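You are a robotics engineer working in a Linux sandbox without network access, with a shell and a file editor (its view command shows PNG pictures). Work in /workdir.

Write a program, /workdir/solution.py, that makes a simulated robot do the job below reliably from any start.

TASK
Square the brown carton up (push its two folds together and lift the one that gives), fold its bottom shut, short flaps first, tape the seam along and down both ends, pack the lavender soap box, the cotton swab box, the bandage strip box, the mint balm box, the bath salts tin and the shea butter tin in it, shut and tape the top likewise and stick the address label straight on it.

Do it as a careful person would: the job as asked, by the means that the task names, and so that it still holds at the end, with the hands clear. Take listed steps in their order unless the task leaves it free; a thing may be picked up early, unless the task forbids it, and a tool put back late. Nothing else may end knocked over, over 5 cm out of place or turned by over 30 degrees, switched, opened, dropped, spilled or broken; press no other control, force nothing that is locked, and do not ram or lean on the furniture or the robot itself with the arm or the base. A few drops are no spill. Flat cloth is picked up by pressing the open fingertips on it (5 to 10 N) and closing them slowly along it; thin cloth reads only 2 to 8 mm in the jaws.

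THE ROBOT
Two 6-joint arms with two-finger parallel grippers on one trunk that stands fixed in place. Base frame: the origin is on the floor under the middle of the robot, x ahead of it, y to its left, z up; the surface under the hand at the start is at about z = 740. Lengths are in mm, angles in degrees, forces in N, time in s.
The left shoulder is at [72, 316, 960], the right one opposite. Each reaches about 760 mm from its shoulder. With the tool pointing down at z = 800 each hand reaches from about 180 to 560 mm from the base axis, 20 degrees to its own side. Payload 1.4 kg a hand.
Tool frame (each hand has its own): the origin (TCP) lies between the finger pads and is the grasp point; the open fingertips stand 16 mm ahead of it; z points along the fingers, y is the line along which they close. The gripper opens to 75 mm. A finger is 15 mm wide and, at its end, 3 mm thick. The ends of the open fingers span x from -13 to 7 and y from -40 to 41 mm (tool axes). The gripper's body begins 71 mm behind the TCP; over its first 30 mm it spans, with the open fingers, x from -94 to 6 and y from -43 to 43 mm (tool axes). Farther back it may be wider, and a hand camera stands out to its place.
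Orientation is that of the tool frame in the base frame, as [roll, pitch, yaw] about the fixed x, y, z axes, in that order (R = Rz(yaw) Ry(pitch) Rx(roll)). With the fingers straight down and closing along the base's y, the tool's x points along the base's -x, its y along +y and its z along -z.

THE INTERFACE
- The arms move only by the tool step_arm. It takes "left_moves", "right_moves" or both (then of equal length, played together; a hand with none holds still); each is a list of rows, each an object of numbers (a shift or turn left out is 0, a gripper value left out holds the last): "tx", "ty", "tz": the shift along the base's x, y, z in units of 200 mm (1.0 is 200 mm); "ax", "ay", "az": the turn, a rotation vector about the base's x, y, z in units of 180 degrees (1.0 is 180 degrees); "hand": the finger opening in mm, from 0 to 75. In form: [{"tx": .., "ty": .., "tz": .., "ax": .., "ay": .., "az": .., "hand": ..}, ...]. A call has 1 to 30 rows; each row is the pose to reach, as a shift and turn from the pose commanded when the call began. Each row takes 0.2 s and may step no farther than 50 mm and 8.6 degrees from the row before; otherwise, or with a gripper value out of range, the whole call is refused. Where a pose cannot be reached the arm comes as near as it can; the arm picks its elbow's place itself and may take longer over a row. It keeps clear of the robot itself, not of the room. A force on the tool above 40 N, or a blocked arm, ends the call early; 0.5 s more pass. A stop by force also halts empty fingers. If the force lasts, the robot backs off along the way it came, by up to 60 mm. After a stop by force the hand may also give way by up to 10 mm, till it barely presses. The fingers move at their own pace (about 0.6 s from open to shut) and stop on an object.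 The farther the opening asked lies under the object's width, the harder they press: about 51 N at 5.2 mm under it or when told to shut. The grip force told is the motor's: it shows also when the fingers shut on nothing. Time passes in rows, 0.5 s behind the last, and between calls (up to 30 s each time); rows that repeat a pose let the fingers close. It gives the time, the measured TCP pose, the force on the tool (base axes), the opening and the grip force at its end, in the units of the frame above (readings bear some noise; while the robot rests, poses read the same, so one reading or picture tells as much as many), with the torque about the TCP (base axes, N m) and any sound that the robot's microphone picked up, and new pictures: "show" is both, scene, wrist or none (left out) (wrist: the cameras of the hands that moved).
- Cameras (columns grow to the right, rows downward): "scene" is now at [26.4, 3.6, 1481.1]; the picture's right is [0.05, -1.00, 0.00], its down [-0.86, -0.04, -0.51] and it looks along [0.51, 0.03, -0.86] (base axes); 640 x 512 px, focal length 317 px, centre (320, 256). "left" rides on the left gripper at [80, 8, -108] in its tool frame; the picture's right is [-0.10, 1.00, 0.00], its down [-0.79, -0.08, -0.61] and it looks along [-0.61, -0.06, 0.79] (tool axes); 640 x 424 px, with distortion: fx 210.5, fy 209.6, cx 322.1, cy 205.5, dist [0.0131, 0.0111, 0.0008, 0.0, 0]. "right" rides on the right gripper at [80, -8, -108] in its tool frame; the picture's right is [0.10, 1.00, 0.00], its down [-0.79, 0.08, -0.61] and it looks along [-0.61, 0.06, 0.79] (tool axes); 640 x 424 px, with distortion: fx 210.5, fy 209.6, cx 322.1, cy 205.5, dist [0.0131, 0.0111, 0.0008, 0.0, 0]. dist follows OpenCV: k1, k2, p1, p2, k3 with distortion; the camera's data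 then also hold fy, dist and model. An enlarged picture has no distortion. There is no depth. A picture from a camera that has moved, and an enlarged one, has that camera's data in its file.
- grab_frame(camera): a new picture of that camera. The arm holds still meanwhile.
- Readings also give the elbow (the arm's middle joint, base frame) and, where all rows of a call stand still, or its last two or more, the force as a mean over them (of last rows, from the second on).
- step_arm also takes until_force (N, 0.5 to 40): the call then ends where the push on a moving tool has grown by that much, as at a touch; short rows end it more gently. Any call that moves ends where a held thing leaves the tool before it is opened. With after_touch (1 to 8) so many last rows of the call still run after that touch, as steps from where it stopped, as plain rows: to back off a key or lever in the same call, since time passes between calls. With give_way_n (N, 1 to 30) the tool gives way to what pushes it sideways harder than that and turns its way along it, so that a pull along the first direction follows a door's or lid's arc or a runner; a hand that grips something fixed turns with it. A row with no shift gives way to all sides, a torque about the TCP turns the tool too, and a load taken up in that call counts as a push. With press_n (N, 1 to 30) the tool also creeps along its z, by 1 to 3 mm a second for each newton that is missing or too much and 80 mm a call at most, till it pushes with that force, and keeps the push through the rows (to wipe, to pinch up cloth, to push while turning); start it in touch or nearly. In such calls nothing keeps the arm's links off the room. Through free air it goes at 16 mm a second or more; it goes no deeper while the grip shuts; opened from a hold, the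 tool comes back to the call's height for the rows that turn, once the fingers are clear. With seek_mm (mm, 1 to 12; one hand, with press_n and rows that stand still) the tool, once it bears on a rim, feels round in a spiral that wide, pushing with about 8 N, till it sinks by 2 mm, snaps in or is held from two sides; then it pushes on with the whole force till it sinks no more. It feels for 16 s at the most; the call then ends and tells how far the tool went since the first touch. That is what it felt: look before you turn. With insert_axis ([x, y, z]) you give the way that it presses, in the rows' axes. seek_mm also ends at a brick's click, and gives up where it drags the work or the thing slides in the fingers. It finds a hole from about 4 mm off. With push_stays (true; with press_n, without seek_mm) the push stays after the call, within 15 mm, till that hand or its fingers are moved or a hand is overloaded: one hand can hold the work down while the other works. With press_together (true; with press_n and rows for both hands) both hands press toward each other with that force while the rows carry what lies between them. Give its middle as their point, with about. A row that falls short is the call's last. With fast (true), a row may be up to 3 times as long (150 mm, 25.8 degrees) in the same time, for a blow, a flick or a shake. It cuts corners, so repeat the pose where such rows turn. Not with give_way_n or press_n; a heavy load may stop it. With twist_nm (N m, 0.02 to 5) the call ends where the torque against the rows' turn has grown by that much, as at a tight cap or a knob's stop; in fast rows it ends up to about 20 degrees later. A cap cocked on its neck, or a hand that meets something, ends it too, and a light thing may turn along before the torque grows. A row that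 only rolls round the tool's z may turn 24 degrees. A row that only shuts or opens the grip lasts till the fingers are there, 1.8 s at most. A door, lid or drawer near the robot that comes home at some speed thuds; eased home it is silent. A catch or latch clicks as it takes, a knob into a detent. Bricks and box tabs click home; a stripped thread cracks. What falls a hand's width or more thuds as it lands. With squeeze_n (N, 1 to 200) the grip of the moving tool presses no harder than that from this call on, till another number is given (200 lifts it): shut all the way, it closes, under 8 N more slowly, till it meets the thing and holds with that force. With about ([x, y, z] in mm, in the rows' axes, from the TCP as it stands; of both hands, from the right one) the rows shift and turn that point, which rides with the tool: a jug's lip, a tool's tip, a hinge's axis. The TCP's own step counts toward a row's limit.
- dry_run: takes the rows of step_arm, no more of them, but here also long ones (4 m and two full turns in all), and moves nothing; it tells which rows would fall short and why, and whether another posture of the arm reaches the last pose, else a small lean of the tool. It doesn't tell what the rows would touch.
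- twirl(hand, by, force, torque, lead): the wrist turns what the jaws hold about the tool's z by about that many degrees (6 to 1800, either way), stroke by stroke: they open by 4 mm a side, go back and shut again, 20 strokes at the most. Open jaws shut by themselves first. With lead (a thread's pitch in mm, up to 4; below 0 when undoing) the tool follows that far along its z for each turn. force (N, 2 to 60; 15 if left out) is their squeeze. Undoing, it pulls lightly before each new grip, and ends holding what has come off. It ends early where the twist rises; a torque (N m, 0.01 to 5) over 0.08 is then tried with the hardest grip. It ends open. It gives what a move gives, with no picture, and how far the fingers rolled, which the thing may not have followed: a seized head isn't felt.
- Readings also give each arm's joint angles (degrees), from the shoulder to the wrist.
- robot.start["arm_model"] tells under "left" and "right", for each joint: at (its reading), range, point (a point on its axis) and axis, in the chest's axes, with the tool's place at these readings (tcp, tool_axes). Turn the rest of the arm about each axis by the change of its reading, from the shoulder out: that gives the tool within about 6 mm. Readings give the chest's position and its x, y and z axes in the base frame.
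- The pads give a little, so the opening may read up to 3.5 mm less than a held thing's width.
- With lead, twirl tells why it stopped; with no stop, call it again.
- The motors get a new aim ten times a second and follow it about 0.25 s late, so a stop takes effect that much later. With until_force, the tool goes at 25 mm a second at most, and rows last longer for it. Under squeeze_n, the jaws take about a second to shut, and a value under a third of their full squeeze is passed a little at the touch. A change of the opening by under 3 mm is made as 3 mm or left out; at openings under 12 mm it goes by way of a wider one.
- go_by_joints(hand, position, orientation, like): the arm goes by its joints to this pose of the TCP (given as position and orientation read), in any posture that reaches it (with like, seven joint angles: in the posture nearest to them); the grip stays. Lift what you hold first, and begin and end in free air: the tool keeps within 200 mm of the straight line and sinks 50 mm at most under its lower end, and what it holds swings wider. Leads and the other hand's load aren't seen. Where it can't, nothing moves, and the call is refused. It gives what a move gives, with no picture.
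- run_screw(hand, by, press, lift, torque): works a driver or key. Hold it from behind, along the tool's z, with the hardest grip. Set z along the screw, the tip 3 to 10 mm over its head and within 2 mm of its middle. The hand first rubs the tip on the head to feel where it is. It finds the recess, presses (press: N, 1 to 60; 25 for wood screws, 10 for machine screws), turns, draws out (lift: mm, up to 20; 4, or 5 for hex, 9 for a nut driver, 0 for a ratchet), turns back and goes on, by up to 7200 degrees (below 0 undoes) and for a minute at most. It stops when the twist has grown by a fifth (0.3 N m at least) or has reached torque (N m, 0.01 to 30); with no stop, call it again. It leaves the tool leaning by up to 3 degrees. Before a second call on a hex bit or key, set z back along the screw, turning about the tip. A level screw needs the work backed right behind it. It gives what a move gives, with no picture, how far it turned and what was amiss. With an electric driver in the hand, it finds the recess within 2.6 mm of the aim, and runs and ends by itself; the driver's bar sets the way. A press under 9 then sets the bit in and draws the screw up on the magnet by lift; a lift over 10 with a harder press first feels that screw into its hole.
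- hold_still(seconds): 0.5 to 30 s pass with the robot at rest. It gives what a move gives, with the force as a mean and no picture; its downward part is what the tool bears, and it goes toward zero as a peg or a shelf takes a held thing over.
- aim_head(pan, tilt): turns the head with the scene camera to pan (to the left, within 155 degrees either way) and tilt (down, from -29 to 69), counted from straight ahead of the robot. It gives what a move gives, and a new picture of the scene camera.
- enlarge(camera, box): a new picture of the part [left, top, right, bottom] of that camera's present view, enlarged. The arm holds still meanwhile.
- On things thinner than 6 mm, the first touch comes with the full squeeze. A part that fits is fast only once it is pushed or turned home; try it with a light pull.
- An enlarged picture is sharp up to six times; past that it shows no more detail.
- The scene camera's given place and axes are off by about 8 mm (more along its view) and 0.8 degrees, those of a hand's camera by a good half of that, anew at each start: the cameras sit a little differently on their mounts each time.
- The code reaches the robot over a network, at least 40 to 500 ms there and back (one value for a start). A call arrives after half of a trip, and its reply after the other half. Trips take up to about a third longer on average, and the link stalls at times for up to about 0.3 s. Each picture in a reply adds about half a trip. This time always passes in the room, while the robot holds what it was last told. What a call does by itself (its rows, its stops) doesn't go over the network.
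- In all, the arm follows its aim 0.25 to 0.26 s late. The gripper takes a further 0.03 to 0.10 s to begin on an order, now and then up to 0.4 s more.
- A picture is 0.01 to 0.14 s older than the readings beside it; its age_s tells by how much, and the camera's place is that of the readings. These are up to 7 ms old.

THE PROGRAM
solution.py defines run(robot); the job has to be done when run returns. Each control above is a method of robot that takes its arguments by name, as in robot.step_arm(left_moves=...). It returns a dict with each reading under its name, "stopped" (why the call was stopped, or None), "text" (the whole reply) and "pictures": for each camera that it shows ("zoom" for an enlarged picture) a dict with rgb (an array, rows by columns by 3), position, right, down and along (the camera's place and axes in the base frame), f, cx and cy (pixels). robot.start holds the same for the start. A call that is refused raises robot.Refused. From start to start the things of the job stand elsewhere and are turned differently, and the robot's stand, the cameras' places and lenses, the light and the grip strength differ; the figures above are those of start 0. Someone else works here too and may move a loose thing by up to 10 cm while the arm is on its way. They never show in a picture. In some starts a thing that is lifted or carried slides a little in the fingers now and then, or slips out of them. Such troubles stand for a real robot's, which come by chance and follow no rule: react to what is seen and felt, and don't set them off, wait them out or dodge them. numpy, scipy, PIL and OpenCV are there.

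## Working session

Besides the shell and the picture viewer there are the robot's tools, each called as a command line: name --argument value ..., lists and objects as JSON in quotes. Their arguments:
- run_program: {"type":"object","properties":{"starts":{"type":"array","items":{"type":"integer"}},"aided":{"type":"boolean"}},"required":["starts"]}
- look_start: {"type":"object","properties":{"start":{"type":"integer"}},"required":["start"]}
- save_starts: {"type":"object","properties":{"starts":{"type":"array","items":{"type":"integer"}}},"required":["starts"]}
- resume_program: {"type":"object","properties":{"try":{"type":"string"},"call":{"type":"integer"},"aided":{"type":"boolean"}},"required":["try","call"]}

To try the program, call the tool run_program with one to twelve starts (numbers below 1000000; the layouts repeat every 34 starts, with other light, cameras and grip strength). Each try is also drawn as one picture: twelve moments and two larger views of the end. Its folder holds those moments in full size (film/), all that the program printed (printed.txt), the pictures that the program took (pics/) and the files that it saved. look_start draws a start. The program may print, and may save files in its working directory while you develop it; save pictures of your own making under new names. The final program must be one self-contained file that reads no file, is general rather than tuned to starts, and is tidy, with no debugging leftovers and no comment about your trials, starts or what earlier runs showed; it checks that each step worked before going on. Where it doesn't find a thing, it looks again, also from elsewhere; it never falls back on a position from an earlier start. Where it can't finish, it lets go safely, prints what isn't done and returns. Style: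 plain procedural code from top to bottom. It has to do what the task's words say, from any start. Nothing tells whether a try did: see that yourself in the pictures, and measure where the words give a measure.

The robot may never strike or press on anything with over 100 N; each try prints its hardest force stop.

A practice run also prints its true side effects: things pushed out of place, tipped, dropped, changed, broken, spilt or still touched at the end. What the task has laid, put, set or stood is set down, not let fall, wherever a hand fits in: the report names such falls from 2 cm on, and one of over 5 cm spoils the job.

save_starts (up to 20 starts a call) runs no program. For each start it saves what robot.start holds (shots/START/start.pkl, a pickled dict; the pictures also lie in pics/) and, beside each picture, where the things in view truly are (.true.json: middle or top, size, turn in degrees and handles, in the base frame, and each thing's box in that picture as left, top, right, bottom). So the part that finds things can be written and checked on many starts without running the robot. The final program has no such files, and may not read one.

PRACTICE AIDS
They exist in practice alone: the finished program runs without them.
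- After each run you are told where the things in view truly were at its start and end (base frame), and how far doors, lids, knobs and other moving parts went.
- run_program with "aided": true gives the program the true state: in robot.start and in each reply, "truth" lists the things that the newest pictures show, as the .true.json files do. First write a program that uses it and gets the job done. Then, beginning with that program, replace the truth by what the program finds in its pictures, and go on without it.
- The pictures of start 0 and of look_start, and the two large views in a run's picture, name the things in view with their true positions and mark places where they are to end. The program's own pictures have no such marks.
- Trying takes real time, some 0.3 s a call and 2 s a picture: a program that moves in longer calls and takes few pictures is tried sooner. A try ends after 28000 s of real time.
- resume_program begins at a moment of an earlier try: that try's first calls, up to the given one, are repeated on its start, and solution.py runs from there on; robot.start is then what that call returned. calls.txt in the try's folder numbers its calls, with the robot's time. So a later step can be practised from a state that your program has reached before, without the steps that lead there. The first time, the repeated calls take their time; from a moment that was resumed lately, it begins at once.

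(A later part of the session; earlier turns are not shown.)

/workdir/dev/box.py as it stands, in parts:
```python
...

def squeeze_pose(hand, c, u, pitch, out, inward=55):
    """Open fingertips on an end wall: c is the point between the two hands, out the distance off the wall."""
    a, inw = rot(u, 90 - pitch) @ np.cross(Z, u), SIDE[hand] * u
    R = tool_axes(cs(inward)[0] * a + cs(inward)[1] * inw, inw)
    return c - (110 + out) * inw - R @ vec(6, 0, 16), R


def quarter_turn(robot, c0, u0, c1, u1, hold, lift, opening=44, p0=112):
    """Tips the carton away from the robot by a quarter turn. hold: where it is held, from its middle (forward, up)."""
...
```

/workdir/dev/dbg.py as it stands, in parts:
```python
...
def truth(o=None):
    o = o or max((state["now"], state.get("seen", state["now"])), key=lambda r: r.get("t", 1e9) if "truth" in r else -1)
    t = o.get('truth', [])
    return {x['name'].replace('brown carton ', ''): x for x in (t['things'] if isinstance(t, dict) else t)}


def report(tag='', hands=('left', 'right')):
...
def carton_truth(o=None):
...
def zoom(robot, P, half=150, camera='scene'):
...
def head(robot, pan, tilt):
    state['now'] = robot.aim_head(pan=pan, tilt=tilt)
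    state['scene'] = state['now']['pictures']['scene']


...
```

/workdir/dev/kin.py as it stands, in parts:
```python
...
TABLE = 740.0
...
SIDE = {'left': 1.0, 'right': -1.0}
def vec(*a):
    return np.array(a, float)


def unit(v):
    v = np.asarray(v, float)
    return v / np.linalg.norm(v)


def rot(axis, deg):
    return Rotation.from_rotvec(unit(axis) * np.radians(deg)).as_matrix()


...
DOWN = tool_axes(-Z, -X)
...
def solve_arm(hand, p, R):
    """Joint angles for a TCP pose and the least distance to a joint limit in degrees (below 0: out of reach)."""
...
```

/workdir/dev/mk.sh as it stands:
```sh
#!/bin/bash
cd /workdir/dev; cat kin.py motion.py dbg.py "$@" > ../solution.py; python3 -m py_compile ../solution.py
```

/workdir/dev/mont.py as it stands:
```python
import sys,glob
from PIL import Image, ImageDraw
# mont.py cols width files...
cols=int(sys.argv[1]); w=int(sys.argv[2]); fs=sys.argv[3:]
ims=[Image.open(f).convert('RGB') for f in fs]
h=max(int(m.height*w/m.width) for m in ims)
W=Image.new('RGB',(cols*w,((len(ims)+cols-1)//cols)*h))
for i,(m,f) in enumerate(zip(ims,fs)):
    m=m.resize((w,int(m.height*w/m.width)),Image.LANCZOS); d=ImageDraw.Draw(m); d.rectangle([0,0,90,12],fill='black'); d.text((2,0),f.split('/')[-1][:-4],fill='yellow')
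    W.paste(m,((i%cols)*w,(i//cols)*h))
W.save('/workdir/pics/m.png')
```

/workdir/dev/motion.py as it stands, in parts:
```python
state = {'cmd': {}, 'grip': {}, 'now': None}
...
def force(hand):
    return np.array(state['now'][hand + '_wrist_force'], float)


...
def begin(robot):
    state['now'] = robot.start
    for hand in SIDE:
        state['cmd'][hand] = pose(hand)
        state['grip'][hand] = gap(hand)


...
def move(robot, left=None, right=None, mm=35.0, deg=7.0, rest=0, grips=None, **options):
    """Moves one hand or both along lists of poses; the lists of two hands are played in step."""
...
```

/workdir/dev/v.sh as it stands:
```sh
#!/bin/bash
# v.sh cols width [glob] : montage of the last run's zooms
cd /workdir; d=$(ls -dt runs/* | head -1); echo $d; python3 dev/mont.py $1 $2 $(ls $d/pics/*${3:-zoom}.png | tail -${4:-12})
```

resume_program --try "018_start0" --call 40 --aided true

```text
start 0: the program ran to its end; ended at 100 s after 24 calls; force stops 0; side effects: none; picture: runs/023_start0/film.png
truly, at the start (base frame, mm): brown carton middle [428.0, 104.0, 742.0], turned -101.0 degrees; lavender soap box middle [505.0, 297.0, 763.0], turned 178.0 degrees; brown carton inside top [387.0, 111.0, 818.0], turned -101.0 degrees; cotton swab box middle [395.0, 300.0, 764.0], turned 178.0 degrees; bandage strip box middle [507.0, 382.0, 762.0], turned 178.0 degrees; mint balm box middle [397.0, 385.0, 766.0], turned 178.0 degrees; bath salts tin middle [510.0, 462.0, 773.0], turned 178.0 degrees; shea butter tin middle [400.0, 465.0, 766.0], turned 178.0 degrees; address label middle [480.0, -398.0, 824.0], turned -90.0 degrees; brown carton back bottom flap middle [316.0, -28.0, 751.0], turned to 0.0 degrees (shut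 90.0, open 0.0); brown carton right bottom flap middle [313.0, -63.0, 744.0], turned to -0.0 degrees (shut 90.0, open 0.0); brown carton front bottom flap middle [343.0, 120.0, 742.0], turned to 0.0 degrees (shut 90.0, open 0.0); brown carton back wall middle [401.0, -44.0, 751.0], turned to 178.0 degrees (shut 90.0, open 0.0); brown carton left bottom flap middle [354.0, 153.0, 748.0], turned to 0.0 degrees (shut 90.0, open 0.0); brown carton left wall middle [435.0, 138.0, 748.0], turned to 2.0 degrees (shut 90.0, open 0.0); brown carton back top flap middle [485.0, -60.0, 751.0], turned to 0.0 degrees (shut 90.0, open 0.0)
truly, at the end (base frame, mm): brown carton middle [422.0, 106.0, 742.0], turned -103.0 degrees; lavender soap box middle [505.0, 297.0, 763.0], turned 178.0 degrees; cotton swab box middle [395.0, 300.0, 764.0], turned 178.0 degrees; bandage strip box middle [507.0, 382.0, 762.0], turned 178.0 degrees; mint balm box middle [397.0, 385.0, 766.0], turned 178.0 degrees; bath salts tin middle [510.0, 462.0, 773.0], turned 178.0 degrees; shea butter tin middle [400.0, 465.0, 766.0], turned 178.0 degrees; address label middle [480.0, -398.0, 824.0], turned -90.0 degrees; brown carton left wall middle [445.0, 207.0, 818.0], turned to 83.1 degrees (shut 90.0, open 0.0); brown carton back wall middle [418.0, 89.0, 894.0], turned to 96.9 degrees (shut 90.0, open 0.0); brown carton right wall middle [395.0, -11.0, 818.0], turned to 83.1 degrees (shut 90.0, open 0.0); brown carton left top flap middle [525.0, 187.0, 818.0], turned to 1.0 degrees (shut 90.0, open 0.0); brown carton back top flap middle [502.0, 70.0, 895.0], turned to -0.4 degrees (shut 90.0, open 0.0); brown carton back bottom flap middle [334.0, 108.0, 894.0], turned to 0.1 degrees (shut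 90.0, open 0.0); brown carton right top flap middle [475.0, -30.0, 818.0], turned to -0.0 degrees (shut 90.0, open 0.0); brown carton left bottom flap middle [365.0, 225.0, 818.0], turned to -0.0 degrees (shut 90.0, open 0.0)
truly, parts that move: brown carton back bottom flap turns from 90 (shut) to 0 (open) degrees: 0 at the start, 0 to 0.1 on the way, 0.1 at the end; brown carton right bottom flap turns from 90 (shut) to 0 (open) degrees: -0 at the start, -0 to -0 on the way, -0 at the end; brown carton front bottom flap turns from 90 (shut) to 0 (open) degrees: 0 at the start, 0 to 0 on the way, 0 at the end; brown carton back wall turns from 90 (shut) to 0 (open) degrees: 178 at the start, 88 to 178 on the way, 96.9 at the end; brown carton left bottom flap turns from 90 (shut) to 0 (open) degrees: 0 at the start, 0 to 0 on the way, -0 at the end; brown carton left wall turns from 90 (shut) to 0 (open) degrees: 2 at the start, 2 to 92 on the way, 83.1 at the end; brown carton back top flap turns from 90 (shut) to 0 (open) degrees: 0 at the start, -0.7 to 0 on the way, -0.4 at the end; brown carton right wall turns from 90 (shut) to 0 (open) degrees: 88 at the start, 83.1 to 92 on the way, 83.1 at the end
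7. -26. 864.] e[ 4. -4.  3.] a[-0. -0. -2.] F[ -6. -11.  -1.] g44
[81.4] 0 30 | l p[456. 222. 886.] e[ 5.  7. -5.] a[ 1. -1.  1.] F[ 4.  6. -2.] g44 | r p[388. -28. 880.] e[  5.  -5. -11.] a[-2.  2. -3.] F[-1. -7. -3.] g44
    [([455.0, 201.0, 847.0], 92.0), ([400.0, -15.0, 834.0], 92.0)]
[83.0] 0 40 | l p[456. 221. 895.] e[ 5.  6. -6.] a[ 1. -1.  1.] F[ 3.  8. -2.] g44 | r p[390. -28. 892.] e[ 6. -6. -9.] a[-2.  1. -3.] F[-2. -6. -4.] g44
    [([456.0, 201.0, 856.0], 90.8), ([401.0, -15.0, 847.0], 90.8)]
[84.7] 0 50 | l p[456. 221. 905.] e[ 5.  6. -6.] a[ 1. -1.  1.] F[ 4.  7. -2.] g44 | r p[390. -29. 903.] e[ 7. -6. -8.] a[-2.  1. -3.] F[-1. -7. -4.] g44
    [([457.0, 201.0, 866.0], 90.4), ([401.0, -15.0, 858.0], 90.4)]
[86.4] 0 60 | l p[456. 221. 915.] e[ 5.  6. -5.] a[ 1. -0.  1.] F[ 3.  6. -3.] g44 | r p[388. -29. 913.] e[ 5. -6. -8.] a[-1.  1. -3.] F[ 0. -7. -3.] g44
    [([456.0, 201.0, 876.0], 90.4), ([400.0, -15.0, 868.0], 90.4)]
[88.1] 0 70 | l p[456. 221. 926.] e[ 4.  6. -5.] a[ 1. -1.  1.] F[ 5.  7. -2.] g44 | r p[389. -29. 923.] e[ 6. -6. -8.] a[-1.  1. -3.] F[-4. -9. -4.] g44
    [([456.0, 201.0, 887.0], 90.6), ([400.0, -15.0, 878.0], 90.6)]
[90.0] 0 85 | l p[455. 222. 940.] e[ 3.  7. -5.] a[ 1. -0.  1.] F[ 3.  6. -2.] g44 | r p[389. -29. 938.] e[ 6. -6. -8.] a[-2.  1. -3.] F[-3. -8. -4.] g44
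    [([454.0, 202.0, 901.0], 90.5), ([400.0, -15.0, 893.0], 90.5)]
[91.6] 3 85 | l p[456. 220. 943.] e[ 3.  6. -3.] a[ 0. -1.  1.] F[-1.  5. -0.] g44 | r p[392. -30. 938.] e[ 7. -7. -7.] a[-2.  1. -3.] F[-2. -9. -3.] g44
    [([455.0, 202.0, 904.0], 90.5), ([401.0, -15.0, 893.0], 90.5)]
[93.5] 6 85 | l p[455. 216. 942.] e[-1.  3. -4.] a[0. 1. 0.] F[ 3.  4. -2.] g44 | r p[388. -23. 941.] e[ 1.  1. -5.] a[-1.  1. -1.] F[ 0. -0. -2.] g44
    [([445.0, 207.0, 818.0], 83.1), ([395.0, -11.0, 818.0], 83.1)]
[95.3] 10 85 | l p[458. 215. 945.] e[-1.  2. -0.] a[-1.  0.  0.] F[-3. -2.  0.] g44 | r p[390. -23. 947.] e[-0.  2.  1.] a[-0. -0. -0.] F[ 0.  0. -3.] g44
    [([445.0, 207.0, 818.0], 83.1), ([395.0, -11.0, 818.0], 83.1)]
[97.4] 16 85 | l p[462. 213. 944.] e[-1.  2. -1.] a[-1. -0.  0.] F[-3. -2.  0.] g44 | r p[394. -24. 946.] e[-1.  2.  1.] a[-0. -1. -1.] F[-0.  0. -2.] g44
    [([445.0, 207.0, 818.0], 83.1), ([395.0, -11.0, 818.0], 83.1)]
[99.6] 25 85 | l p[469. 211. 943.] e[ 0.  2. -0.] a[-1. -0. -0.] F[-3. -2.  0.] g44 | r p[401. -26. 944.] e[-0.  2.  0.] a[-0. -1. -1.] F[ 0.  1. -2.] g44
    [([445.0, 207.0, 818.0], 83.1), ([395.0, -11.0, 818.0], 83.1)]
```

```bash
cd /workdir; cat > dev/t1.py <<'E'
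exec(open('/workdir/dev/kin.py').read()); exec(open('/workdir/dev/box.py').read())
np.set_printoptions(suppress=True)
for yaw,c in ((-106,vec(421,95,817)),(-90,vec(440,20,817))):
  u=rot(Z,yaw)@X
  for inward in (55,35):
    for t in (0,3,6,10,45,90):
        P=c+rot(u,-t)@(42*Z)+85*Z*(t<90)+46*Z*(t==90)
        print(yaw,inward,t,[solve_arm(h,*squeeze_pose(h,P,u,112+t,-3,inward))[0].round(0) for h in SIDE])
E
python3 dev/t1.py; grep -n "sound\|thud" runs/023_start0/printed.txt | head; python3 dev/mont.py 4 470 $(ls runs/023_start0/pics/*zoom.png | sed -n '6,9p') runs/023_start0/film/0[6-9]*.png
```

```text
-106 55 0 [array([-13.,  32., 107.,  22.,  13.,  38.]), array([ 31.,  15., 155., -67.,  81., 106.])]
-106 55 3 [array([-12.,  33., 104.,  27.,  15.,  37.]), array([ 31.,  14., 154., -64.,  80., 108.])]
-106 55 6 [array([-12.,  34., 102.,  32.,  16.,  37.]), array([ 30.,  13., 153., -60.,  78., 110.])]
-106 55 10 [array([-12.,  35.,  98.,  37.,  18.,  37.]), array([ 29.,  12., 151., -55.,  77., 113.])]
-106 55 45 [array([-9., 51., 68., 76., 33., 45.]), array([ 23.,  13., 137., -22.,  60., 132.])]
-106 55 90 [array([ -6.,  88.,  14., 121.,  47.,  62.]), array([ 17.,  33., 120.,   1.,  36., 147.])]
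-106 35 0 [array([-12.,  16., 133., -22.,  30.,  70.]), array([ 45.,   6., 153., -50., 113., 111.])]
-106 35 3 [array([-12.,  16., 130., -15.,  32.,  68.]), array([ 44.,   4., 152., -45., 111., 113.])]
-106 35 6 [array([-11.,  16., 128.,  -8.,  33.,  67.]), array([ 43.,   3., 150., -40., 109., 115.])]
-106 35 10 [array([-11.,  16., 124.,  -0.,  34.,  65.]), array([ 42.,   2., 148., -33., 106., 118.])]
-106 35 45 [array([-6., 33., 86., 55., 49., 63.]), array([ 30.,   6., 127.,   7.,  80., 132.])]
-106 35 90 [array([ -1.,  82.,  14., 116.,  63.,  72.]), array([ 19.,  35.,  99.,  40.,  50., 134.])]
-90 55 0 [array([ -1.,  21., 140., -48.,  34.,  89.]), array([  6.,  22., 140., -52.,  41.,  94.])]
-90 55 3 [array([ -1.,  20., 138., -43.,  34.,  89.]), array([  6.,  21., 138., -47.,  41.,  94.])]
-90 55 6 [array([ -1.,  20., 136., -37.,  34.,  89.]), array([  6.,  21., 137., -43.,  40.,  94.])]
-90 55 10 [array([ -1.,  19., 134., -31.,  34.,  89.]), array([  6.,  20., 135., -37.,  40.,  95.])]
-90 55 45 [array([ -1.,  28., 108.,  22.,  35.,  89.]), array([  5.,  27., 110.,  13.,  37.,  98.])]
-90 55 90 [array([-1., 59., 70., 74., 35., 89.]), array([ 5., 57., 73., 66., 34., 98.])]
-90 35 0 [array([  6.,   8., 151., -48.,  61.,  93.]), array([ 14.,   9., 150., -50.,  68.,  96.])]
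-90 35 3 [array([  6.,   6., 149., -42.,  60.,  93.]), array([ 14.,   8., 148., -44.,  68.,  96.])]
-90 35 6 [array([  6.,   6., 147., -36.,  60.,  93.]), array([ 14.,   7., 146., -38.,  67.,  97.])]
-90 35 10 [array([  6.,   5., 144., -29.,  60.,  93.]), array([ 13.,   7., 143., -31.,  67.,  98.])]
-90 35 45 [array([  4.,  18., 110.,  27.,  57.,  95.]), array([ 11.,  18., 110.,  23.,  60., 101.])]
-90 35 90 [array([ 3., 59., 57., 84., 54., 94.]), array([  8.,  59.,  57.,  81.,  52., 100.])]
```

View /workdir/pics/m.png

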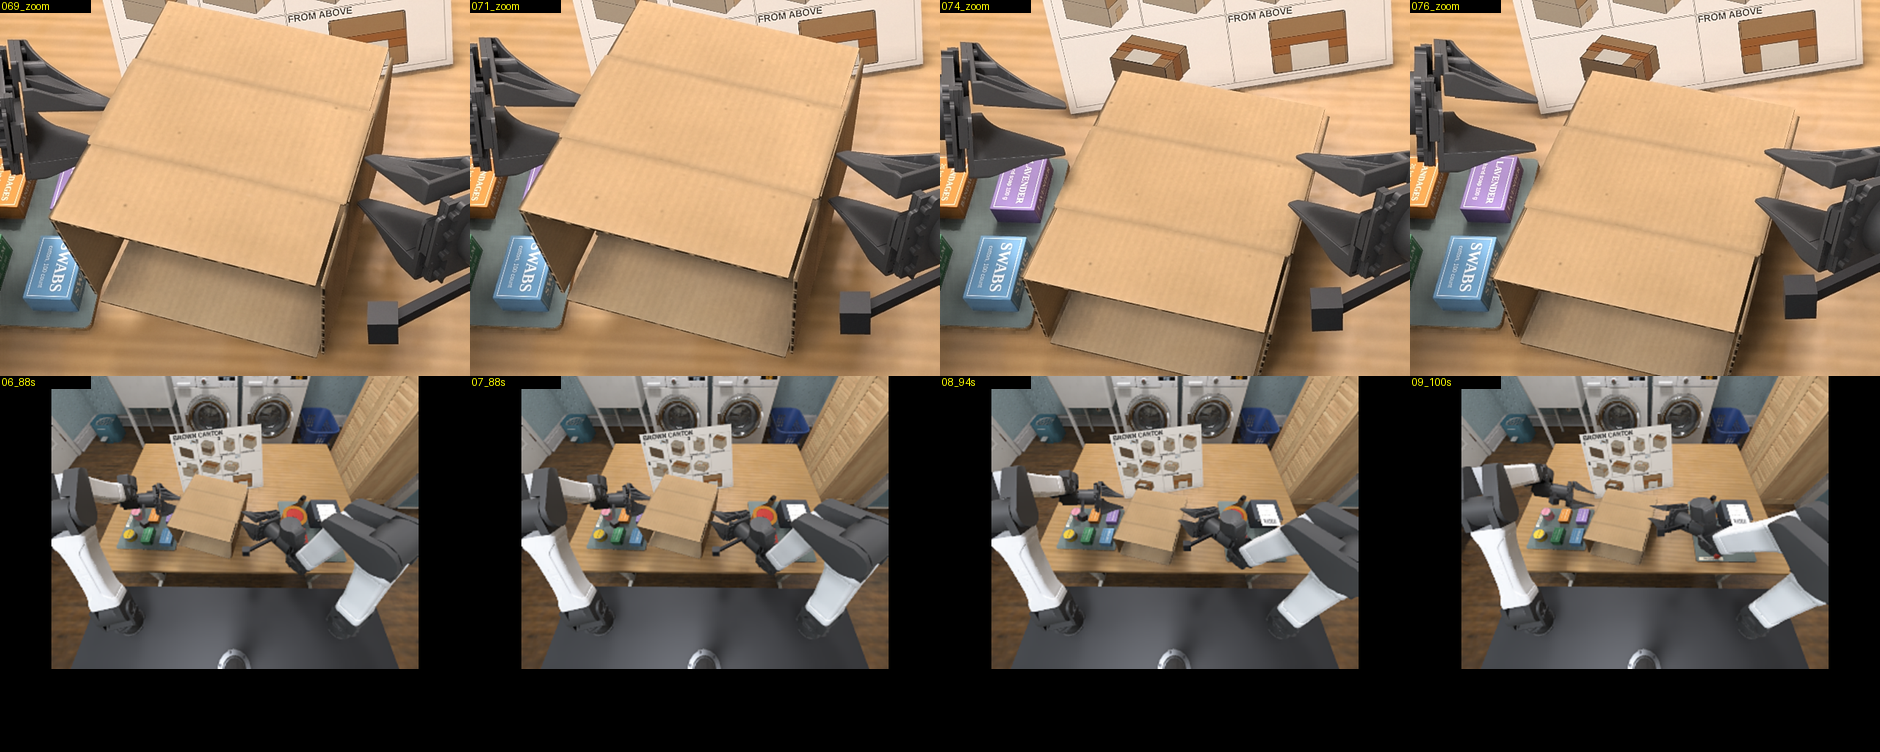

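```bash
cd /workdir; cat > dev/e7.py <<'E'
def run(robot):
    begin(robot)
    head(robot, 0, 58)
    c = vec(421, 95, 817); u = rot(Z, -106) @ X
    def both(out, turn, up):
        P = c + rot(u, -turn) @ (42 * Z) + up * Z
        return {h: squeeze_pose(h, P, u, 112 + turn, out) for h in SIDE}
    def show(tag):
        report(tag); zoom(robot, c + 80 * Z, 220); T = truth()
        print('   ', [(v['centre'], v.get('now', v.get('tilt'))) for k in ('left wall', 'right wall', 'left bottom flap', 'right bottom flap') for v in [T.get(k)] if v])
    move(robot, **both(-3, 0, 0), mm=6, rest=1); report('sq')
    move(robot, **both(-3, 0, 30), mm=5, deg=2, rest=1); show('up')
    for k in range(4):
        c = c + vec(8, -18, 0); u = rot(Z, 4) @ u
        move(robot, **both(-3, 0, 30), mm=5, deg=2, rest=1); show('side')
    for t, h in ((0, 70), (3, 70), (6, 70), (10, 70), (20, 80), (45, 80)):
        move(robot, **both(-3, t, h), mm=5, deg=2, rest=1); show(f'{t} {h}')
E
dev/mk.sh box.py e7.py
```

```text
(no output)
```

resume_program --try "018_start0" --call 40 --aided true

```text
start 0: the program ran to its end; ended at 106 s after 24 calls; force stops 0; side effects: none; picture: runs/024_start0/film.png
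truly, at the start (base frame, mm): brown carton middle [428.0, 104.0, 742.0], turned -101.0 degrees; lavender soap box middle [505.0, 297.0, 763.0], turned 178.0 degrees; brown carton inside top [387.0, 111.0, 818.0], turned -101.0 degrees; cotton swab box middle [395.0, 300.0, 764.0], turned 178.0 degrees; bandage strip box middle [507.0, 382.0, 762.0], turned 178.0 degrees; mint balm box middle [397.0, 385.0, 766.0], turned 178.0 degrees; bath salts tin middle [510.0, 462.0, 773.0], turned 178.0 degrees; shea butter tin middle [400.0, 465.0, 766.0], turned 178.0 degrees; address label middle [480.0, -398.0, 824.0], turned -90.0 degrees; brown carton back bottom flap middle [316.0, -28.0, 751.0], turned to 0.0 degrees (shut 90.0, open 0.0); brown carton right bottom flap middle [313.0, -63.0, 744.0], turned to -0.0 degrees (shut 90.0, open 0.0); brown carton front bottom flap middle [343.0, 120.0, 742.0], turned to 0.0 degrees (shut 90.0, open 0.0); brown carton back wall middle [401.0, -44.0, 751.0], turned to 178.0 degrees (shut 90.0, open 0.0); brown carton left bottom flap middle [354.0, 153.0, 748.0], turned to 0.0 degrees (shut 90.0, open 0.0); brown carton left wall middle [435.0, 138.0, 748.0], turned to 2.0 degrees (shut 90.0, open 0.0); brown carton back top flap middle [485.0, -60.0, 751.0], turned to 0.0 degrees (shut 90.0, open 0.0)
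truly, at the end (base frame, mm): brown carton middle [450.0, 34.0, 742.0], turned -88.0 degrees; lavender soap box middle [505.0, 297.0, 763.0], turned 178.0 degrees; brown carton inside top [408.0, 32.0, 818.0], turned -88.0 degrees; cotton swab box middle [395.0, 300.0, 764.0], turned 178.0 degrees; bandage strip box middle [507.0, 382.0, 762.0], turned 178.0 degrees; mint balm box middle [397.0, 385.0, 766.0], turned 178.0 degrees; bath salts tin middle [510.0, 462.0, 773.0], turned 178.0 degrees; shea butter tin middle [400.0, 465.0, 766.0], turned 178.0 degrees; address label middle [480.0, -398.0, 824.0], turned -90.0 degrees; brown carton left wall middle [446.0, 138.0, 818.0], turned to 83.8 degrees (shut 90.0, open 0.0); brown carton left top flap middle [529.0, 140.0, 818.0], turned to 1.0 degrees (shut 90.0, open 0.0); brown carton right wall middle [455.0, -86.0, 818.0], turned to 83.8 degrees (shut 90.0, open 0.0); brown carton back wall middle [451.0, 18.0, 895.0], turned to 96.2 degrees (shut 90.0, open 0.0); brown carton right top flap middle [537.0, -83.0, 818.0], turned to -0.0 degrees (shut 90.0, open 0.0); brown carton back top flap middle [537.0, 21.0, 895.0], turned to -0.5 degrees (shut 90.0, open 0.0); brown carton right bottom flap middle [372.0, -89.0, 818.0], turned to -0.0 degrees (shut 90.0, open 0.0)
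truly, parts that move: brown carton back bottom flap turns from 90 (shut) to 0 (open) degrees: 0 at the start, 0 to 0 on the way, 0 at the end; brown carton right bottom flap turns from 90 (shut) to 0 (open) degrees: -0 at the start, -0 to -0 on the way, -0 at the end; brown carton front bottom flap turns from 90 (shut) to 0 (open) degrees: 0 at the start, 0 to 0 on the way, 0 at the end; brown carton back wall turns from 90 (shut) to 0 (open) degrees: 178 at the start, 86.3 to 178 on the way, 96.2 at the end; brown carton left bottom flap turns from 90 (shut) to 0 (open) degrees: 0 at the start, 0 to 0 on the way, -0 at the end; brown carton left wall turns from 90 (shut) to 0 (open) degrees: 2 at the start, 2 to 93.7 on the way, 83.8 at the end; brown carton back top flap turns from 90 (shut) to 0 (open) degrees: 0 at the start, -0.7 to 0 on the way, -0.5 at the end; brown carton right wall turns from 90 (shut) to 0 (open) degrees: 88 at the start, 80.9 to 93.7 on the way, 83.8 at the end
], -0.0)]
[86.3] side | l p[456. 189. 884.] e[ 6.  7. -6.] a[1. 0. 2.] F[ 1.  7. -2.] g44 | r p[420. -67. 885.] e[ 4. -4. -6.] a[-1.  1. -3.] F[-3. -7. -1.] g44
    [([462.0, 169.0, 848.0], 91.6), ([429.0, -52.0, 839.0], 91.6), ([380.0, 181.0, 846.0], -0.0), ([348.0, -40.0, 837.0], -0.0)]
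[88.7] side | l p[456. 172. 886.] e[ 7.  8. -5.] a[1. 0. 2.] F[ 2.  7. -2.] g44 | r p[438. -85. 887.] e[ 5. -3. -4.] a[-1.  0. -3.] F[-2. -7. -2.] g44
    [([463.0, 153.0, 850.0], 92.3), ([445.0, -70.0, 840.0], 92.3), ([381.0, 160.0, 849.0], -0.0), ([363.0, -63.0, 838.0], -0.0)]
[90.9] side | l p[456. 154. 886.] e[ 7.  7. -4.] a[0. 0. 2.] F[0. 7. 2.] g44 | r p[ 456. -105.  889.] e[ 7. -5. -1.] a[-1.  0. -3.] F[-2. -7.  1.] g44
    [([464.0, 135.0, 852.0], 92.7), ([463.0, -89.0, 843.0], 92.7), ([381.0, 135.0, 850.0], -0.0), ([380.0, -88.0, 840.0], -0.0)]
[93.8] 0 70 | l p[456. 154. 925.] e[ 7.  8. -6.] a[ 0. -0.  3.] F[ 1.  5. -3.] g44 | r p[ 455. -104.  927.] e[ 6. -4. -4.] a[-1.  0. -3.] F[ 0. -6. -3.] g44
    [([464.0, 135.0, 890.0], 93.0), ([462.0, -88.0, 880.0], 93.0), ([382.0, 136.0, 888.0], -0.0), ([380.0, -87.0, 877.0], -0.0)]
[95.4] 3 70 | l p[457. 153. 925.] e[ 6.  7. -5.] a[ 0. -0.  3.] F[ 1.  7. -2.] g44 | r p[ 458. -105.  927.] e[ 7. -5. -4.] a[-1. -0. -3.] F[-2. -7. -0.] g44
    [([463.0, 134.0, 890.0], 93.1), ([462.0, -89.0, 879.0], 93.1), ([381.0, 135.0, 893.0], -0.0), ([380.0, -89.0, 881.0], -0.0)]
[97.1] 6 70 | l p[460. 154. 926.] e[ 7.  8. -5.] a[ 1. -0.  3.] F[-0.  7. -2.] g44 | r p[ 459. -104.  926.] e[ 5. -3. -5.] a[-1. -1. -3.] F[ 0. -7. -2.] g44
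    [([464.0, 135.0, 890.0], 93.7), ([461.0, -88.0, 877.0], 93.7), ([382.0, 136.0, 896.0], -0.0), ([379.0, -87.0, 883.0], -0.0)]
[98.9] 10 70 | l p[459. 150. 926.] e[ 2.  3. -4.] a[-0. -0.  1.] F[-0.  0. -2.] g44 | r p[ 458. -100.  929.] e[ 1.  0. -2.] a[-1. -0. -1.] F[ 0. -1. -3.] g44
    [([446.0, 137.0, 819.0], 80.9), ([457.0, -83.0, 858.0], 80.9), ([363.0, 133.0, 819.0], -0.0), ([375.0, -87.0, 858.0], -0.0)]
[101.4] 20 80 | l p[464. 148. 936.] e[-1.  1. -3.] a[-1. -0.  0.] F[-0. -0. -2.] g44 | r p[464. -99. 939.] e[ 0.  1. -1.] a[-0. -0. -1.] F[-0. -0. -1.] g44
    [([446.0, 138.0, 818.0], 83.8), ([455.0, -86.0, 818.0], 83.8), ([364.0, 134.0, 818.0], -0.0)]
[105.2] 45 80 | l p[481. 148. 931.] e[0. 2. 1.] a[-1. -0.  1.] F[-3. -1.  0.] g44 | r p[480. -98. 933.] e[-1.  2.  2.] a[-0. -1. -0.] F[-3.  1.  1.] g44
    [([446.0, 138.0, 818.0], 83.8), ([455.0, -86.0, 818.0], 83.8), ([372.0, -89.0, 818.0], -0.0)]
```

```bash
cd /workdir; grep -n "9[4-9]\.[0-9] s" runs/024_start0/calls.txt; cat > dev/e7.py <<'E'
def run(robot):
    begin(robot)
    head(robot, 0, 58)
    c = vec(421, 95, 817) + 4 * vec(8, -18, 0); u = rot(Z, -90) @ X
    def both(out, turn, up):
        P = c + rot(u, -turn) @ (42 * Z) + up * Z
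        return {h: squeeze_pose(h, P, u, 112 + turn, out) for h in SIDE}
    state['cmd'].update(both(-3, 6, 70))
    def show(tag):
        report(tag); zoom(robot, c + 110 * Z + 110 * Y, 90); T = truth()
        print('   ', [v['centre'] for k in ('left wall', 'right wall', 'left bottom flap', 'back wall') for v in [T.get(k)] if v], state['now']['left_joint angles'])
    state['now'] = robot.hold_still(seconds=8); show('still')
    for t in np.arange(6.5, 12, 0.75):
        move(robot, **both(-3, t, 70), mm=5, deg=2); show(f'{t}')
E
dev/mk.sh box.py e7.py
```

```text
54:54 94.0 s enlarge
55:55 95.4 s step_arm
56:56 95.6 s enlarge
57:57 97.1 s step_arm
58:58 97.3 s enlarge
59:59 98.9 s step_arm
60:60 99.1 s enlarge
```

resume_program --try "024_start0" --call 58 --aided true

```text
start 0: the program ran to its end; ended at 118 s after 19 calls; force stops 0; side effects: none; picture: runs/025_start0/film.png
truly, at the start (base frame, mm): brown carton middle [428.0, 104.0, 742.0], turned -101.0 degrees; lavender soap box middle [505.0, 297.0, 763.0], turned 178.0 degrees; brown carton inside top [387.0, 111.0, 818.0], turned -101.0 degrees; cotton swab box middle [395.0, 300.0, 764.0], turned 178.0 degrees; bandage strip box middle [507.0, 382.0, 762.0], turned 178.0 degrees; mint balm box middle [397.0, 385.0, 766.0], turned 178.0 degrees; bath salts tin middle [510.0, 462.0, 773.0], turned 178.0 degrees; shea butter tin middle [400.0, 465.0, 766.0], turned 178.0 degrees; address label middle [480.0, -398.0, 824.0], turned -90.0 degrees; brown carton back bottom flap middle [316.0, -28.0, 751.0], turned to 0.0 degrees (shut 90.0, open 0.0); brown carton right bottom flap middle [313.0, -63.0, 744.0], turned to -0.0 degrees (shut 90.0, open 0.0); brown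 carton front bottom flap middle [343.0, 120.0, 742.0], turned to 0.0 degrees (shut 90.0, open 0.0); brown carton back wall middle [401.0, -44.0, 751.0], turned to 178.0 degrees (shut 90.0, open 0.0); brown carton left bottom flap middle [354.0, 153.0, 748.0], turned to 0.0 degrees (shut 90.0, open 0.0); brown carton left wall middle [435.0, 138.0, 748.0], turned to 2.0 degrees (shut 90.0, open 0.0); brown carton back top flap middle [485.0, -60.0, 751.0], turned to 0.0 degrees (shut 90.0, open 0.0)
truly, at the end (base frame, mm): brown carton middle [448.0, 49.0, 742.0], turned -89.0 degrees; lavender soap box middle [505.0, 297.0, 763.0], turned 178.0 degrees; cotton swab box middle [395.0, 300.0, 764.0], turned 178.0 degrees; bandage strip box middle [507.0, 382.0, 762.0], turned 178.0 degrees; mint balm box middle [397.0, 385.0, 766.0], turned 178.0 degrees; bath salts tin middle [510.0, 462.0, 773.0], turned 178.0 degrees; shea butter tin middle [400.0, 465.0, 766.0], turned 178.0 degrees; address label middle [480.0, -398.0, 824.0], turned -90.0 degrees; brown carton left wall middle [446.0, 149.0, 818.0], turned to 80.8 degrees (shut 90.0, open 0.0); brown carton right wall middle [451.0, -75.0, 817.0], turned to 80.8 degrees (shut 90.0, open 0.0); brown carton back wall middle [449.0, 25.0, 894.0], turned to 99.2 degrees (shut 90.0, open 0.0); brown carton left top flap middle [528.0, 150.0, 818.0], turned to 1.0 degrees (shut 90.0, open 0.0); brown carton back top flap middle [535.0, 27.0, 894.0], turned to -0.5 degrees (shut 90.0, open 0.0); brown carton left bottom flap middle [363.0, 147.0, 818.0], turned to -0.0 degrees (shut 90.0, open 0.0); brown carton right bottom flap middle [369.0, -77.0, 817.0], turned to -0.0 degrees (shut 90.0, open 0.0); brown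 carton right top flap middle [534.0, -73.0, 817.0], turned to -0.0 degrees (shut 90.0, open 0.0)
truly, parts that move: brown carton back bottom flap turns from 90 (shut) to 0 (open) degrees: 0 at the start, 0 to 0 on the way, 0 at the end; brown carton right bottom flap turns from 90 (shut) to 0 (open) degrees: -0 at the start, -0 to -0 on the way, -0 at the end; brown carton front bottom flap turns from 90 (shut) to 0 (open) degrees: 0 at the start, 0 to 0 on the way, 0 at the end; brown carton back wall turns from 90 (shut) to 0 (open) degrees: 178 at the start, 85.9 to 178 on the way, 99.2 at the end; brown carton left bottom flap turns from 90 (shut) to 0 (open) degrees: 0 at the start, 0 to 0 on the way, -0 at the end; brown carton left wall turns from 90 (shut) to 0 (open) degrees: 2 at the start, 2 to 94.1 on the way, 80.8 at the end; brown carton back top flap turns from 90 (shut) to 0 (open) degrees: 0 at the start, -0.7 to 0 on the way, -0.5 at the end; brown carton right wall turns from 90 (shut) to 0 (open) degrees: 88 at the start, 80.8 to 94.1 on the way, 80.8 at the end
, 135.0, 890.0], [461.0, -88.0, 878.0], [383.0, 136.0, 896.0], [469.0, 24.0, 961.0]] [-2.2, 25.5, 0.0, 134.2, -41.9, 35.9, 89.7]
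[108.7] 6.5 | l p[462. 155. 925.] e[ 8.  8. -6.] a[ 1. -0.  3.] F[-2.  5.  1.] g44 | r p[ 458. -104.  926.] e[ 4. -3. -5.] a[-1. -0. -3.] F[-0. -6. -3.] g44
    [[465.0, 135.0, 890.0], [460.0, -88.0, 877.0], [383.0, 137.0, 897.0], [469.0, 24.0, 960.0]] [-2.2, 25.5, 0.0, 133.7, -40.5, 35.8, 89.6]
[109.9] 7.25 | l p[463. 155. 925.] e[ 8.  8. -5.] a[ 1. -0.  3.] F[-1.  6. -1.] g44 | r p[ 459. -103.  926.] e[ 5. -3. -4.] a[-1. -0. -2.] F[ 3. -6. -4.] g44
    [[466.0, 135.0, 890.0], [460.0, -88.0, 877.0], [384.0, 137.0, 898.0], [471.0, 25.0, 960.0]] [-2.2, 25.5, 0.0, 133.2, -39.4, 35.8, 89.6]
[111.2] 8.0 | l p[463. 154. 925.] e[ 8.  8. -6.] a[ 1. -1.  3.] F[ 0.  7. -2.] g44 | r p[ 460. -104.  926.] e[ 5. -3. -5.] a[-1. -1. -2.] F[-1. -6. -5.] g44
    [[466.0, 135.0, 889.0], [460.0, -88.0, 877.0], [384.0, 137.0, 898.0], [471.0, 25.0, 959.0]] [-2.1, 25.5, 0.0, 133.1, -38.9, 35.9, 89.8]
[112.4] 8.75 | l p[460. 150. 928.] e[ 4.  3. -3.] a[-0. -0.  1.] F[-0. -1. -1.] g44 | r p[ 457. -100.  928.] e[ 1.  0. -3.] a[-1. -0. -1.] F[-1. -0. -1.] g44
    [[446.0, 149.0, 818.0], [452.0, -75.0, 818.0], [364.0, 147.0, 819.0], [450.0, 25.0, 894.0]] [-1.8, 25.5, 0.0, 132.0, -36.8, 34.2, 89.5]
[113.7] 9.5 | l p[457. 149. 928.] e[ 1.  2. -2.] a[-0.  0.  0.] F[-0. -0. -2.] g44 | r p[456. -99. 930.] e[-0.  1. -1.] a[-0. -1. -1.] F[-0. -0. -2.] g44
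    [[446.0, 149.0, 818.0], [451.0, -75.0, 817.0], [363.0, 147.0, 818.0], [449.0, 25.0, 894.0]] [-1.7, 24.9, 0.0, 131.8, -34.3, 33.7, 89.3]
[114.9] 10.25 | l p[458. 148. 929.] e[ 1.  1. -1.] a[-1. -0.  0.] F[ 2.  0. -3.] g44 | r p[457. -99. 930.] e[-0.  1. -0.] a[-0. -0. -1.] F[ 1. -0. -3.] g44
    [[446.0, 149.0, 818.0], [451.0, -75.0, 817.0], [363.0, 147.0, 818.0], [449.0, 25.0, 894.0]] [-1.6, 24.9, 0.0, 131.4, -33.8, 33.5, 89.4]
[116.2] 11.0 | l p[457. 148. 929.] e[-0.  2. -2.] a[-1. -0.  0.] F[-1. -0. -2.] g44 | r p[456. -98. 931.] e[-1.  3.  1.] a[-0. -1. -0.] F[-1.  0. -1.] g44
    [[446.0, 149.0, 818.0], [451.0, -75.0, 817.0], [363.0, 147.0, 818.0], [449.0, 25.0, 894.0]] [-1.6, 24.9, 0.0, 131.1, -32.6, 33.5, 89.4]
[117.6] 11.75 | l p[458. 148. 929.] e[ 0.  2. -2.] a[-1. -0.  0.] F[-1.  0. -1.] g44 | r p[457. -98. 931.] e[-1.  3.  1.] a[-0. -1. -0.] F[-1.  1. -1.] g44
    [[446.0, 149.0, 818.0], [451.0, -75.0, 817.0], [363.0, 147.0, 818.0], [449.0, 25.0, 894.0]] [-1.6, 24.9, 0.0, 130.5, -31.2, 33.5, 89.4]
```

```bash
cd /workdir; dev/v.sh 5 380 zoom 9
```

```text
runs/025_start0
```

View /workdir/pics/m.png

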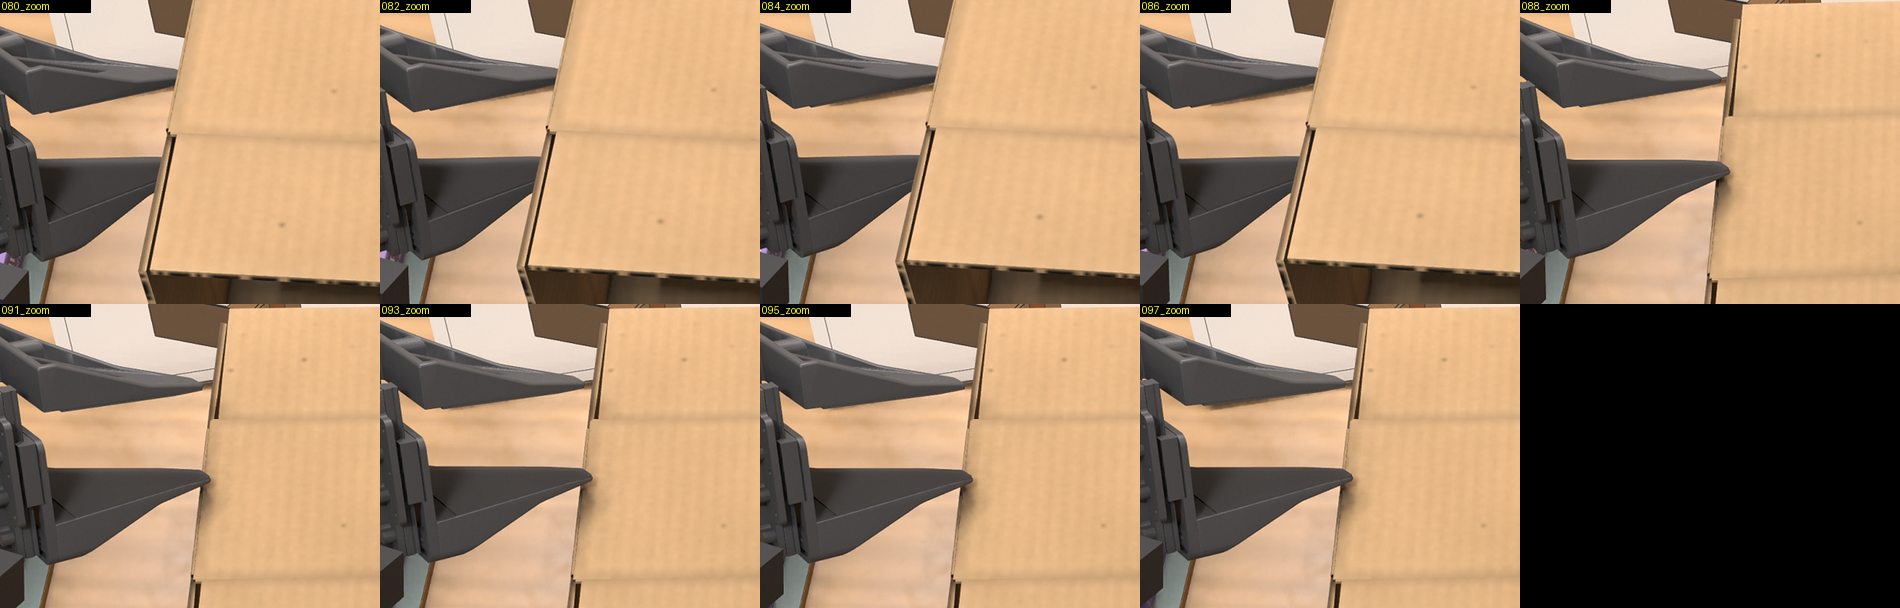

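```bash
cd /workdir; cat > dev/e7.py <<'E'
def run(robot):
    begin(robot)
    head(robot, 0, 58)
    move(robot, **{h: (p + 30 * SIDE[h] * Y, R) for h, (p, R) in state['cmd'].items()})
    for inward, opening, p0, out in ((55, 44, 112, -4), (55, 44, 135, -4), (40, 60, 115, -5), (55, 0, 112, -4)):
        zoom(robot, vec(450, 30, 850), 250); T = truth()
        a, b = vec(*T['left wall']['centre']), vec(*T['right wall']['centre'])
        c = (a + b) / 2; u = unit((b - a) * vec(1, 1, 0))
        print('try', inward, opening, p0, c, T['left wall']['now'], T.get('brown carton', {}).get('tilt'))
        if c[2] > 840: break
        def both(out, turn, up):
            P = c + rot(u, -turn) @ (30 * Z) + up * Z
            return {h: squeeze_pose(h, P, u, p0 + turn, out, inward) for h in SIDE}
        move(robot, **both(30, 0, 30), grips={'left': opening, 'right': opening})
        move(robot, **both(25, 0, 0), rest=2)
        move(robot, **both(out, 0, 0), mm=6, rest=1); report('sq')
        for t, h in ((0, 30), (8, 45), (16, 55), (30, 70), (45, 80)):
            move(robot, **both(out, t, h), mm=6, deg=2.5)
            zoom(robot, c + 80 * Z, 220); T = truth()
            z = [v['centre'][2] for k in ('left wall', 'right wall', 'left bottom flap') for v in [T.get(k)] if v]
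            print('   ', t, h, z, force('left').round(0), force('right').round(0))
            if min(z) < 822: break
        else:
            move(robot, **both(out, 0, 40), mm=6, deg=2.5); move(robot, **both(out, 0, 0), mm=6, deg=2.5)
        move(robot, **{h: (p + 40 * SIDE[h] * Y, R) for h, (p, R) in state['cmd'].items()})
E
dev/mk.sh box.py e7.py; tail -1 runs/025_start0/calls.txt
```

```text
77 117.8 s enlarge
```

resume_program --try "025_start0" --call 77 --aided true

```text
start 0: the program ran to its end; ended at 159 s after 36 calls; force stops 0; side effects: none; picture: runs/026_start0/film.png
truly, at the start (base frame, mm): brown carton middle [428.0, 104.0, 742.0], turned -101.0 degrees; lavender soap box middle [505.0, 297.0, 763.0], turned 178.0 degrees; brown carton inside top [387.0, 111.0, 818.0], turned -101.0 degrees; cotton swab box middle [395.0, 300.0, 764.0], turned 178.0 degrees; bandage strip box middle [507.0, 382.0, 762.0], turned 178.0 degrees; mint balm box middle [397.0, 385.0, 766.0], turned 178.0 degrees; bath salts tin middle [510.0, 462.0, 773.0], turned 178.0 degrees; shea butter tin middle [400.0, 465.0, 766.0], turned 178.0 degrees; address label middle [480.0, -398.0, 824.0], turned -90.0 degrees; brown carton back bottom flap middle [316.0, -28.0, 751.0], turned to 0.0 degrees (shut 90.0, open 0.0); brown carton right bottom flap middle [313.0, -63.0, 744.0], turned to -0.0 degrees (shut 90.0, open 0.0); brown carton front bottom flap middle [343.0, 120.0, 742.0], turned to 0.0 degrees (shut 90.0, open 0.0); brown carton back wall middle [401.0, -44.0, 751.0], turned to 178.0 degrees (shut 90.0, open 0.0); brown carton left bottom flap middle [354.0, 153.0, 748.0], turned to 0.0 degrees (shut 90.0, open 0.0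); brown carton left wall middle [435.0, 138.0, 748.0], turned to 2.0 degrees (shut 90.0, open 0.0); brown carton back top flap middle [485.0, -60.0, 751.0], turned to 0.0 degrees (shut 90.0, open 0.0)
truly, at the end (base frame, mm): brown carton middle [451.0, 15.0, 742.0], turned -97.0 degrees; lavender soap box middle [505.0, 297.0, 763.0], turned 178.0 degrees; cotton swab box middle [395.0, 300.0, 764.0], turned 178.0 degrees; bandage strip box middle [507.0, 382.0, 762.0], turned 178.0 degrees; mint balm box middle [397.0, 385.0, 766.0], turned 178.0 degrees; bath salts tin middle [510.0, 462.0, 773.0], turned 178.0 degrees; shea butter tin middle [400.0, 465.0, 766.0], turned 178.0 degrees; brown carton right wall middle [437.0, -99.0, 819.0], turned to 88.0 degrees (shut 90.0, open 0.0); brown carton left wall middle [465.0, 123.0, 819.0], turned to 88.0 degrees (shut 90.0, open 0.0); brown carton right top flap middle [519.0, -109.0, 818.0], turned to -0.0 degrees (shut 90.0, open 0.0); brown carton left bottom flap middle [383.0, 134.0, 819.0], turned to -0.0 degrees (shut 90.0, open 0.0); brown carton right bottom flap middle [355.0, -88.0, 818.0], turned to -0.0 degrees (shut 90.0, open 0.0); brown carton left top flap middle [546.0, 113.0, 819.0], turned to 1.0 degrees (shut 90.0, open 0.0); brown carton back wall middle [451.0, 10.0, 895.0], turned to 92.0 degrees (shut 90.0, open 0.0); brown carton back top flap middle [536.0, -1.0, 896.0], turned to -0.3 degrees (shut 90.0, open 0.0); brown carton back bottom flap middle [365.0, 21.0, 895.0], turned to 0.2 degrees (shut 90.0, open 0.0)
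truly, parts that move: brown carton back bottom flap turns from 90 (shut) to 0 (open) degrees: 0 at the start, 0 to 0.2 on the way, 0.2 at the end; brown carton right bottom flap turns from 90 (shut) to 0 (open) degrees: -0 at the start, -0 to -0 on the way, -0 at the end; brown carton front bottom flap turns from 90 (shut) to 0 (open) degrees: 0 at the start, 0 to 0 on the way, 0 at the end; brown carton back wall turns from 90 (shut) to 0 (open) degrees: 178 at the start, 85.4 to 178 on the way, 92 at the end; brown carton left bottom flap turns from 90 (shut) to 0 (open) degrees: 0 at the start, 0 to 0 on the way, -0 at the end; brown carton left wall turns from 90 (shut) to 0 (open) degrees: 2 at the start, 2 to 94.6 on the way, 88 at the end; brown carton back top flap turns from 90 (shut) to 0 (open) degrees: 0 at the start, -0.7 to 0 on the way, -0.3 at the end; brown carton right wall turns from 90 (shut) to 0 (open) degrees: 93.7 at the start, 78.4 to 94.6 on the way, 88 at the end
try 55 44 112 [448.5  37.  817.5] 80.8 0
[124.9] sq | l p[448. 166. 850.] e[6. 7. 1.] a[ 1. -0.  2.] F[-1. 10.  4.] g44 | r p[453. -92. 850.] e[ 6. -6.  1.] a[ 0. -0. -1.] F[-1. -9.  2.] g43
    0 30 [843.0, 842.0, 844.0] [ 2.  9. -4.] [-0. -8. -2.]
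    8 45 [819.0, 858.0, 818.0] [-0.  4. -2.] [-1. -4. -2.]
try 55 44 135 [453.5  36.  817.5] 80.5 0
[135.0] sq | l p[457. 165. 847.] e[ 6.  6. -4.] a[ 2. -0.  2.] F[0. 9. 2.] g44 | r p[454. -93. 845.] e[ 4. -7. -5.] a[-1.  1. -2.] F[-2. -8.  1.] g44
    0 30 [819.0, 819.0, 819.0] [ 1. 10. -2.] [ 0. -9. -3.]
try 40 60 115 [451.   31.5 819. ] 88.0 0
[143.6] sq | l p[452. 158. 850.] e[ 5.  7. -3.] a[1. 0. 2.] F[ 2.  6. -2.] g60 | r p[444. -96. 851.] e[ 5. -8. -1.] a[-1.  0. -2.] F[-1. -6.  2.] g60
    0 30 [819.0, 819.0, 819.0] [ 0.  6. -2.] [-0. -6. -3.]
try 55 0 112 [449.5  29.  819. ] 88.0 0
[151.8] sq | l p[460. 157. 850.] e[ 8.  6. -0.] a[ 1. -0.  2.] F[ 1. 12.  2.] g0 | r p[ 448. -100.  850.] e[ 8. -6. -0.] a[-0.  0. -2.] F[ -4. -10.   4.] g0
    0 30 [844.0, 844.0, 845.0] [ 2.  8. -4.] [-0. -8. -4.]
    8 45 [851.0, 857.0, 863.0] [ 0.  7. -5.] [-2. -7. -2.]
    16 55 [819.0, 819.0, 819.0] [-1. -1. -0.] [ 1. -0. -2.]
```

```bash
cd /workdir; sed -i 's/inward=55/inward=70/; s/-8/-4/g' dev/box.py; cat > dev/e6.py <<'E'
def run(robot):
    begin(robot)
    head(robot, 0, 58)
    move(robot, left=(vec(380, 280, 980), DOWN), right=(vec(380, -250, 980), DOWN))
    zoom(robot, vec(450, 30, 850), 250)
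    T = carton_truth()
    c = vec(*T['brown carton']['centre']); c[2] = TABLE + 78
    u = rot(Z, T['brown carton']['yaw']) @ X
    quarter_turn(robot, c, u, vec(440, 30, TABLE + 123), rot(Z, -90) @ X, (0, 42), 40)
    for k, v in truth().items():
        if 'carton' in k or k == 'inside' or 'wall' in k or 'flap' in k: print(k, {a: b for a, b in v.items() if a not in ('name', 'box', 'moves', 'handles', 'shut_open', 'size')})
E
dev/mk.sh box.py e6.py; tail -1 runs/026_start0/calls.txt; grep -n "\-4" dev/box.py
```

```text
113 158.8 s step_arm
24:    go([both(c0, u0, 0, -4)], mm=6, rest=2); report('squeezed')
28:        way.append(both(c0 + (c1 - c0) * t, unit(u0 + (u1 - u0) * t), 90 * t, -4, 15 + lift * np.sin(np.pi * t)))
31:    go([both(c1, u1, 90, -4, -3)], mm=5, rest=2); report('down')
```

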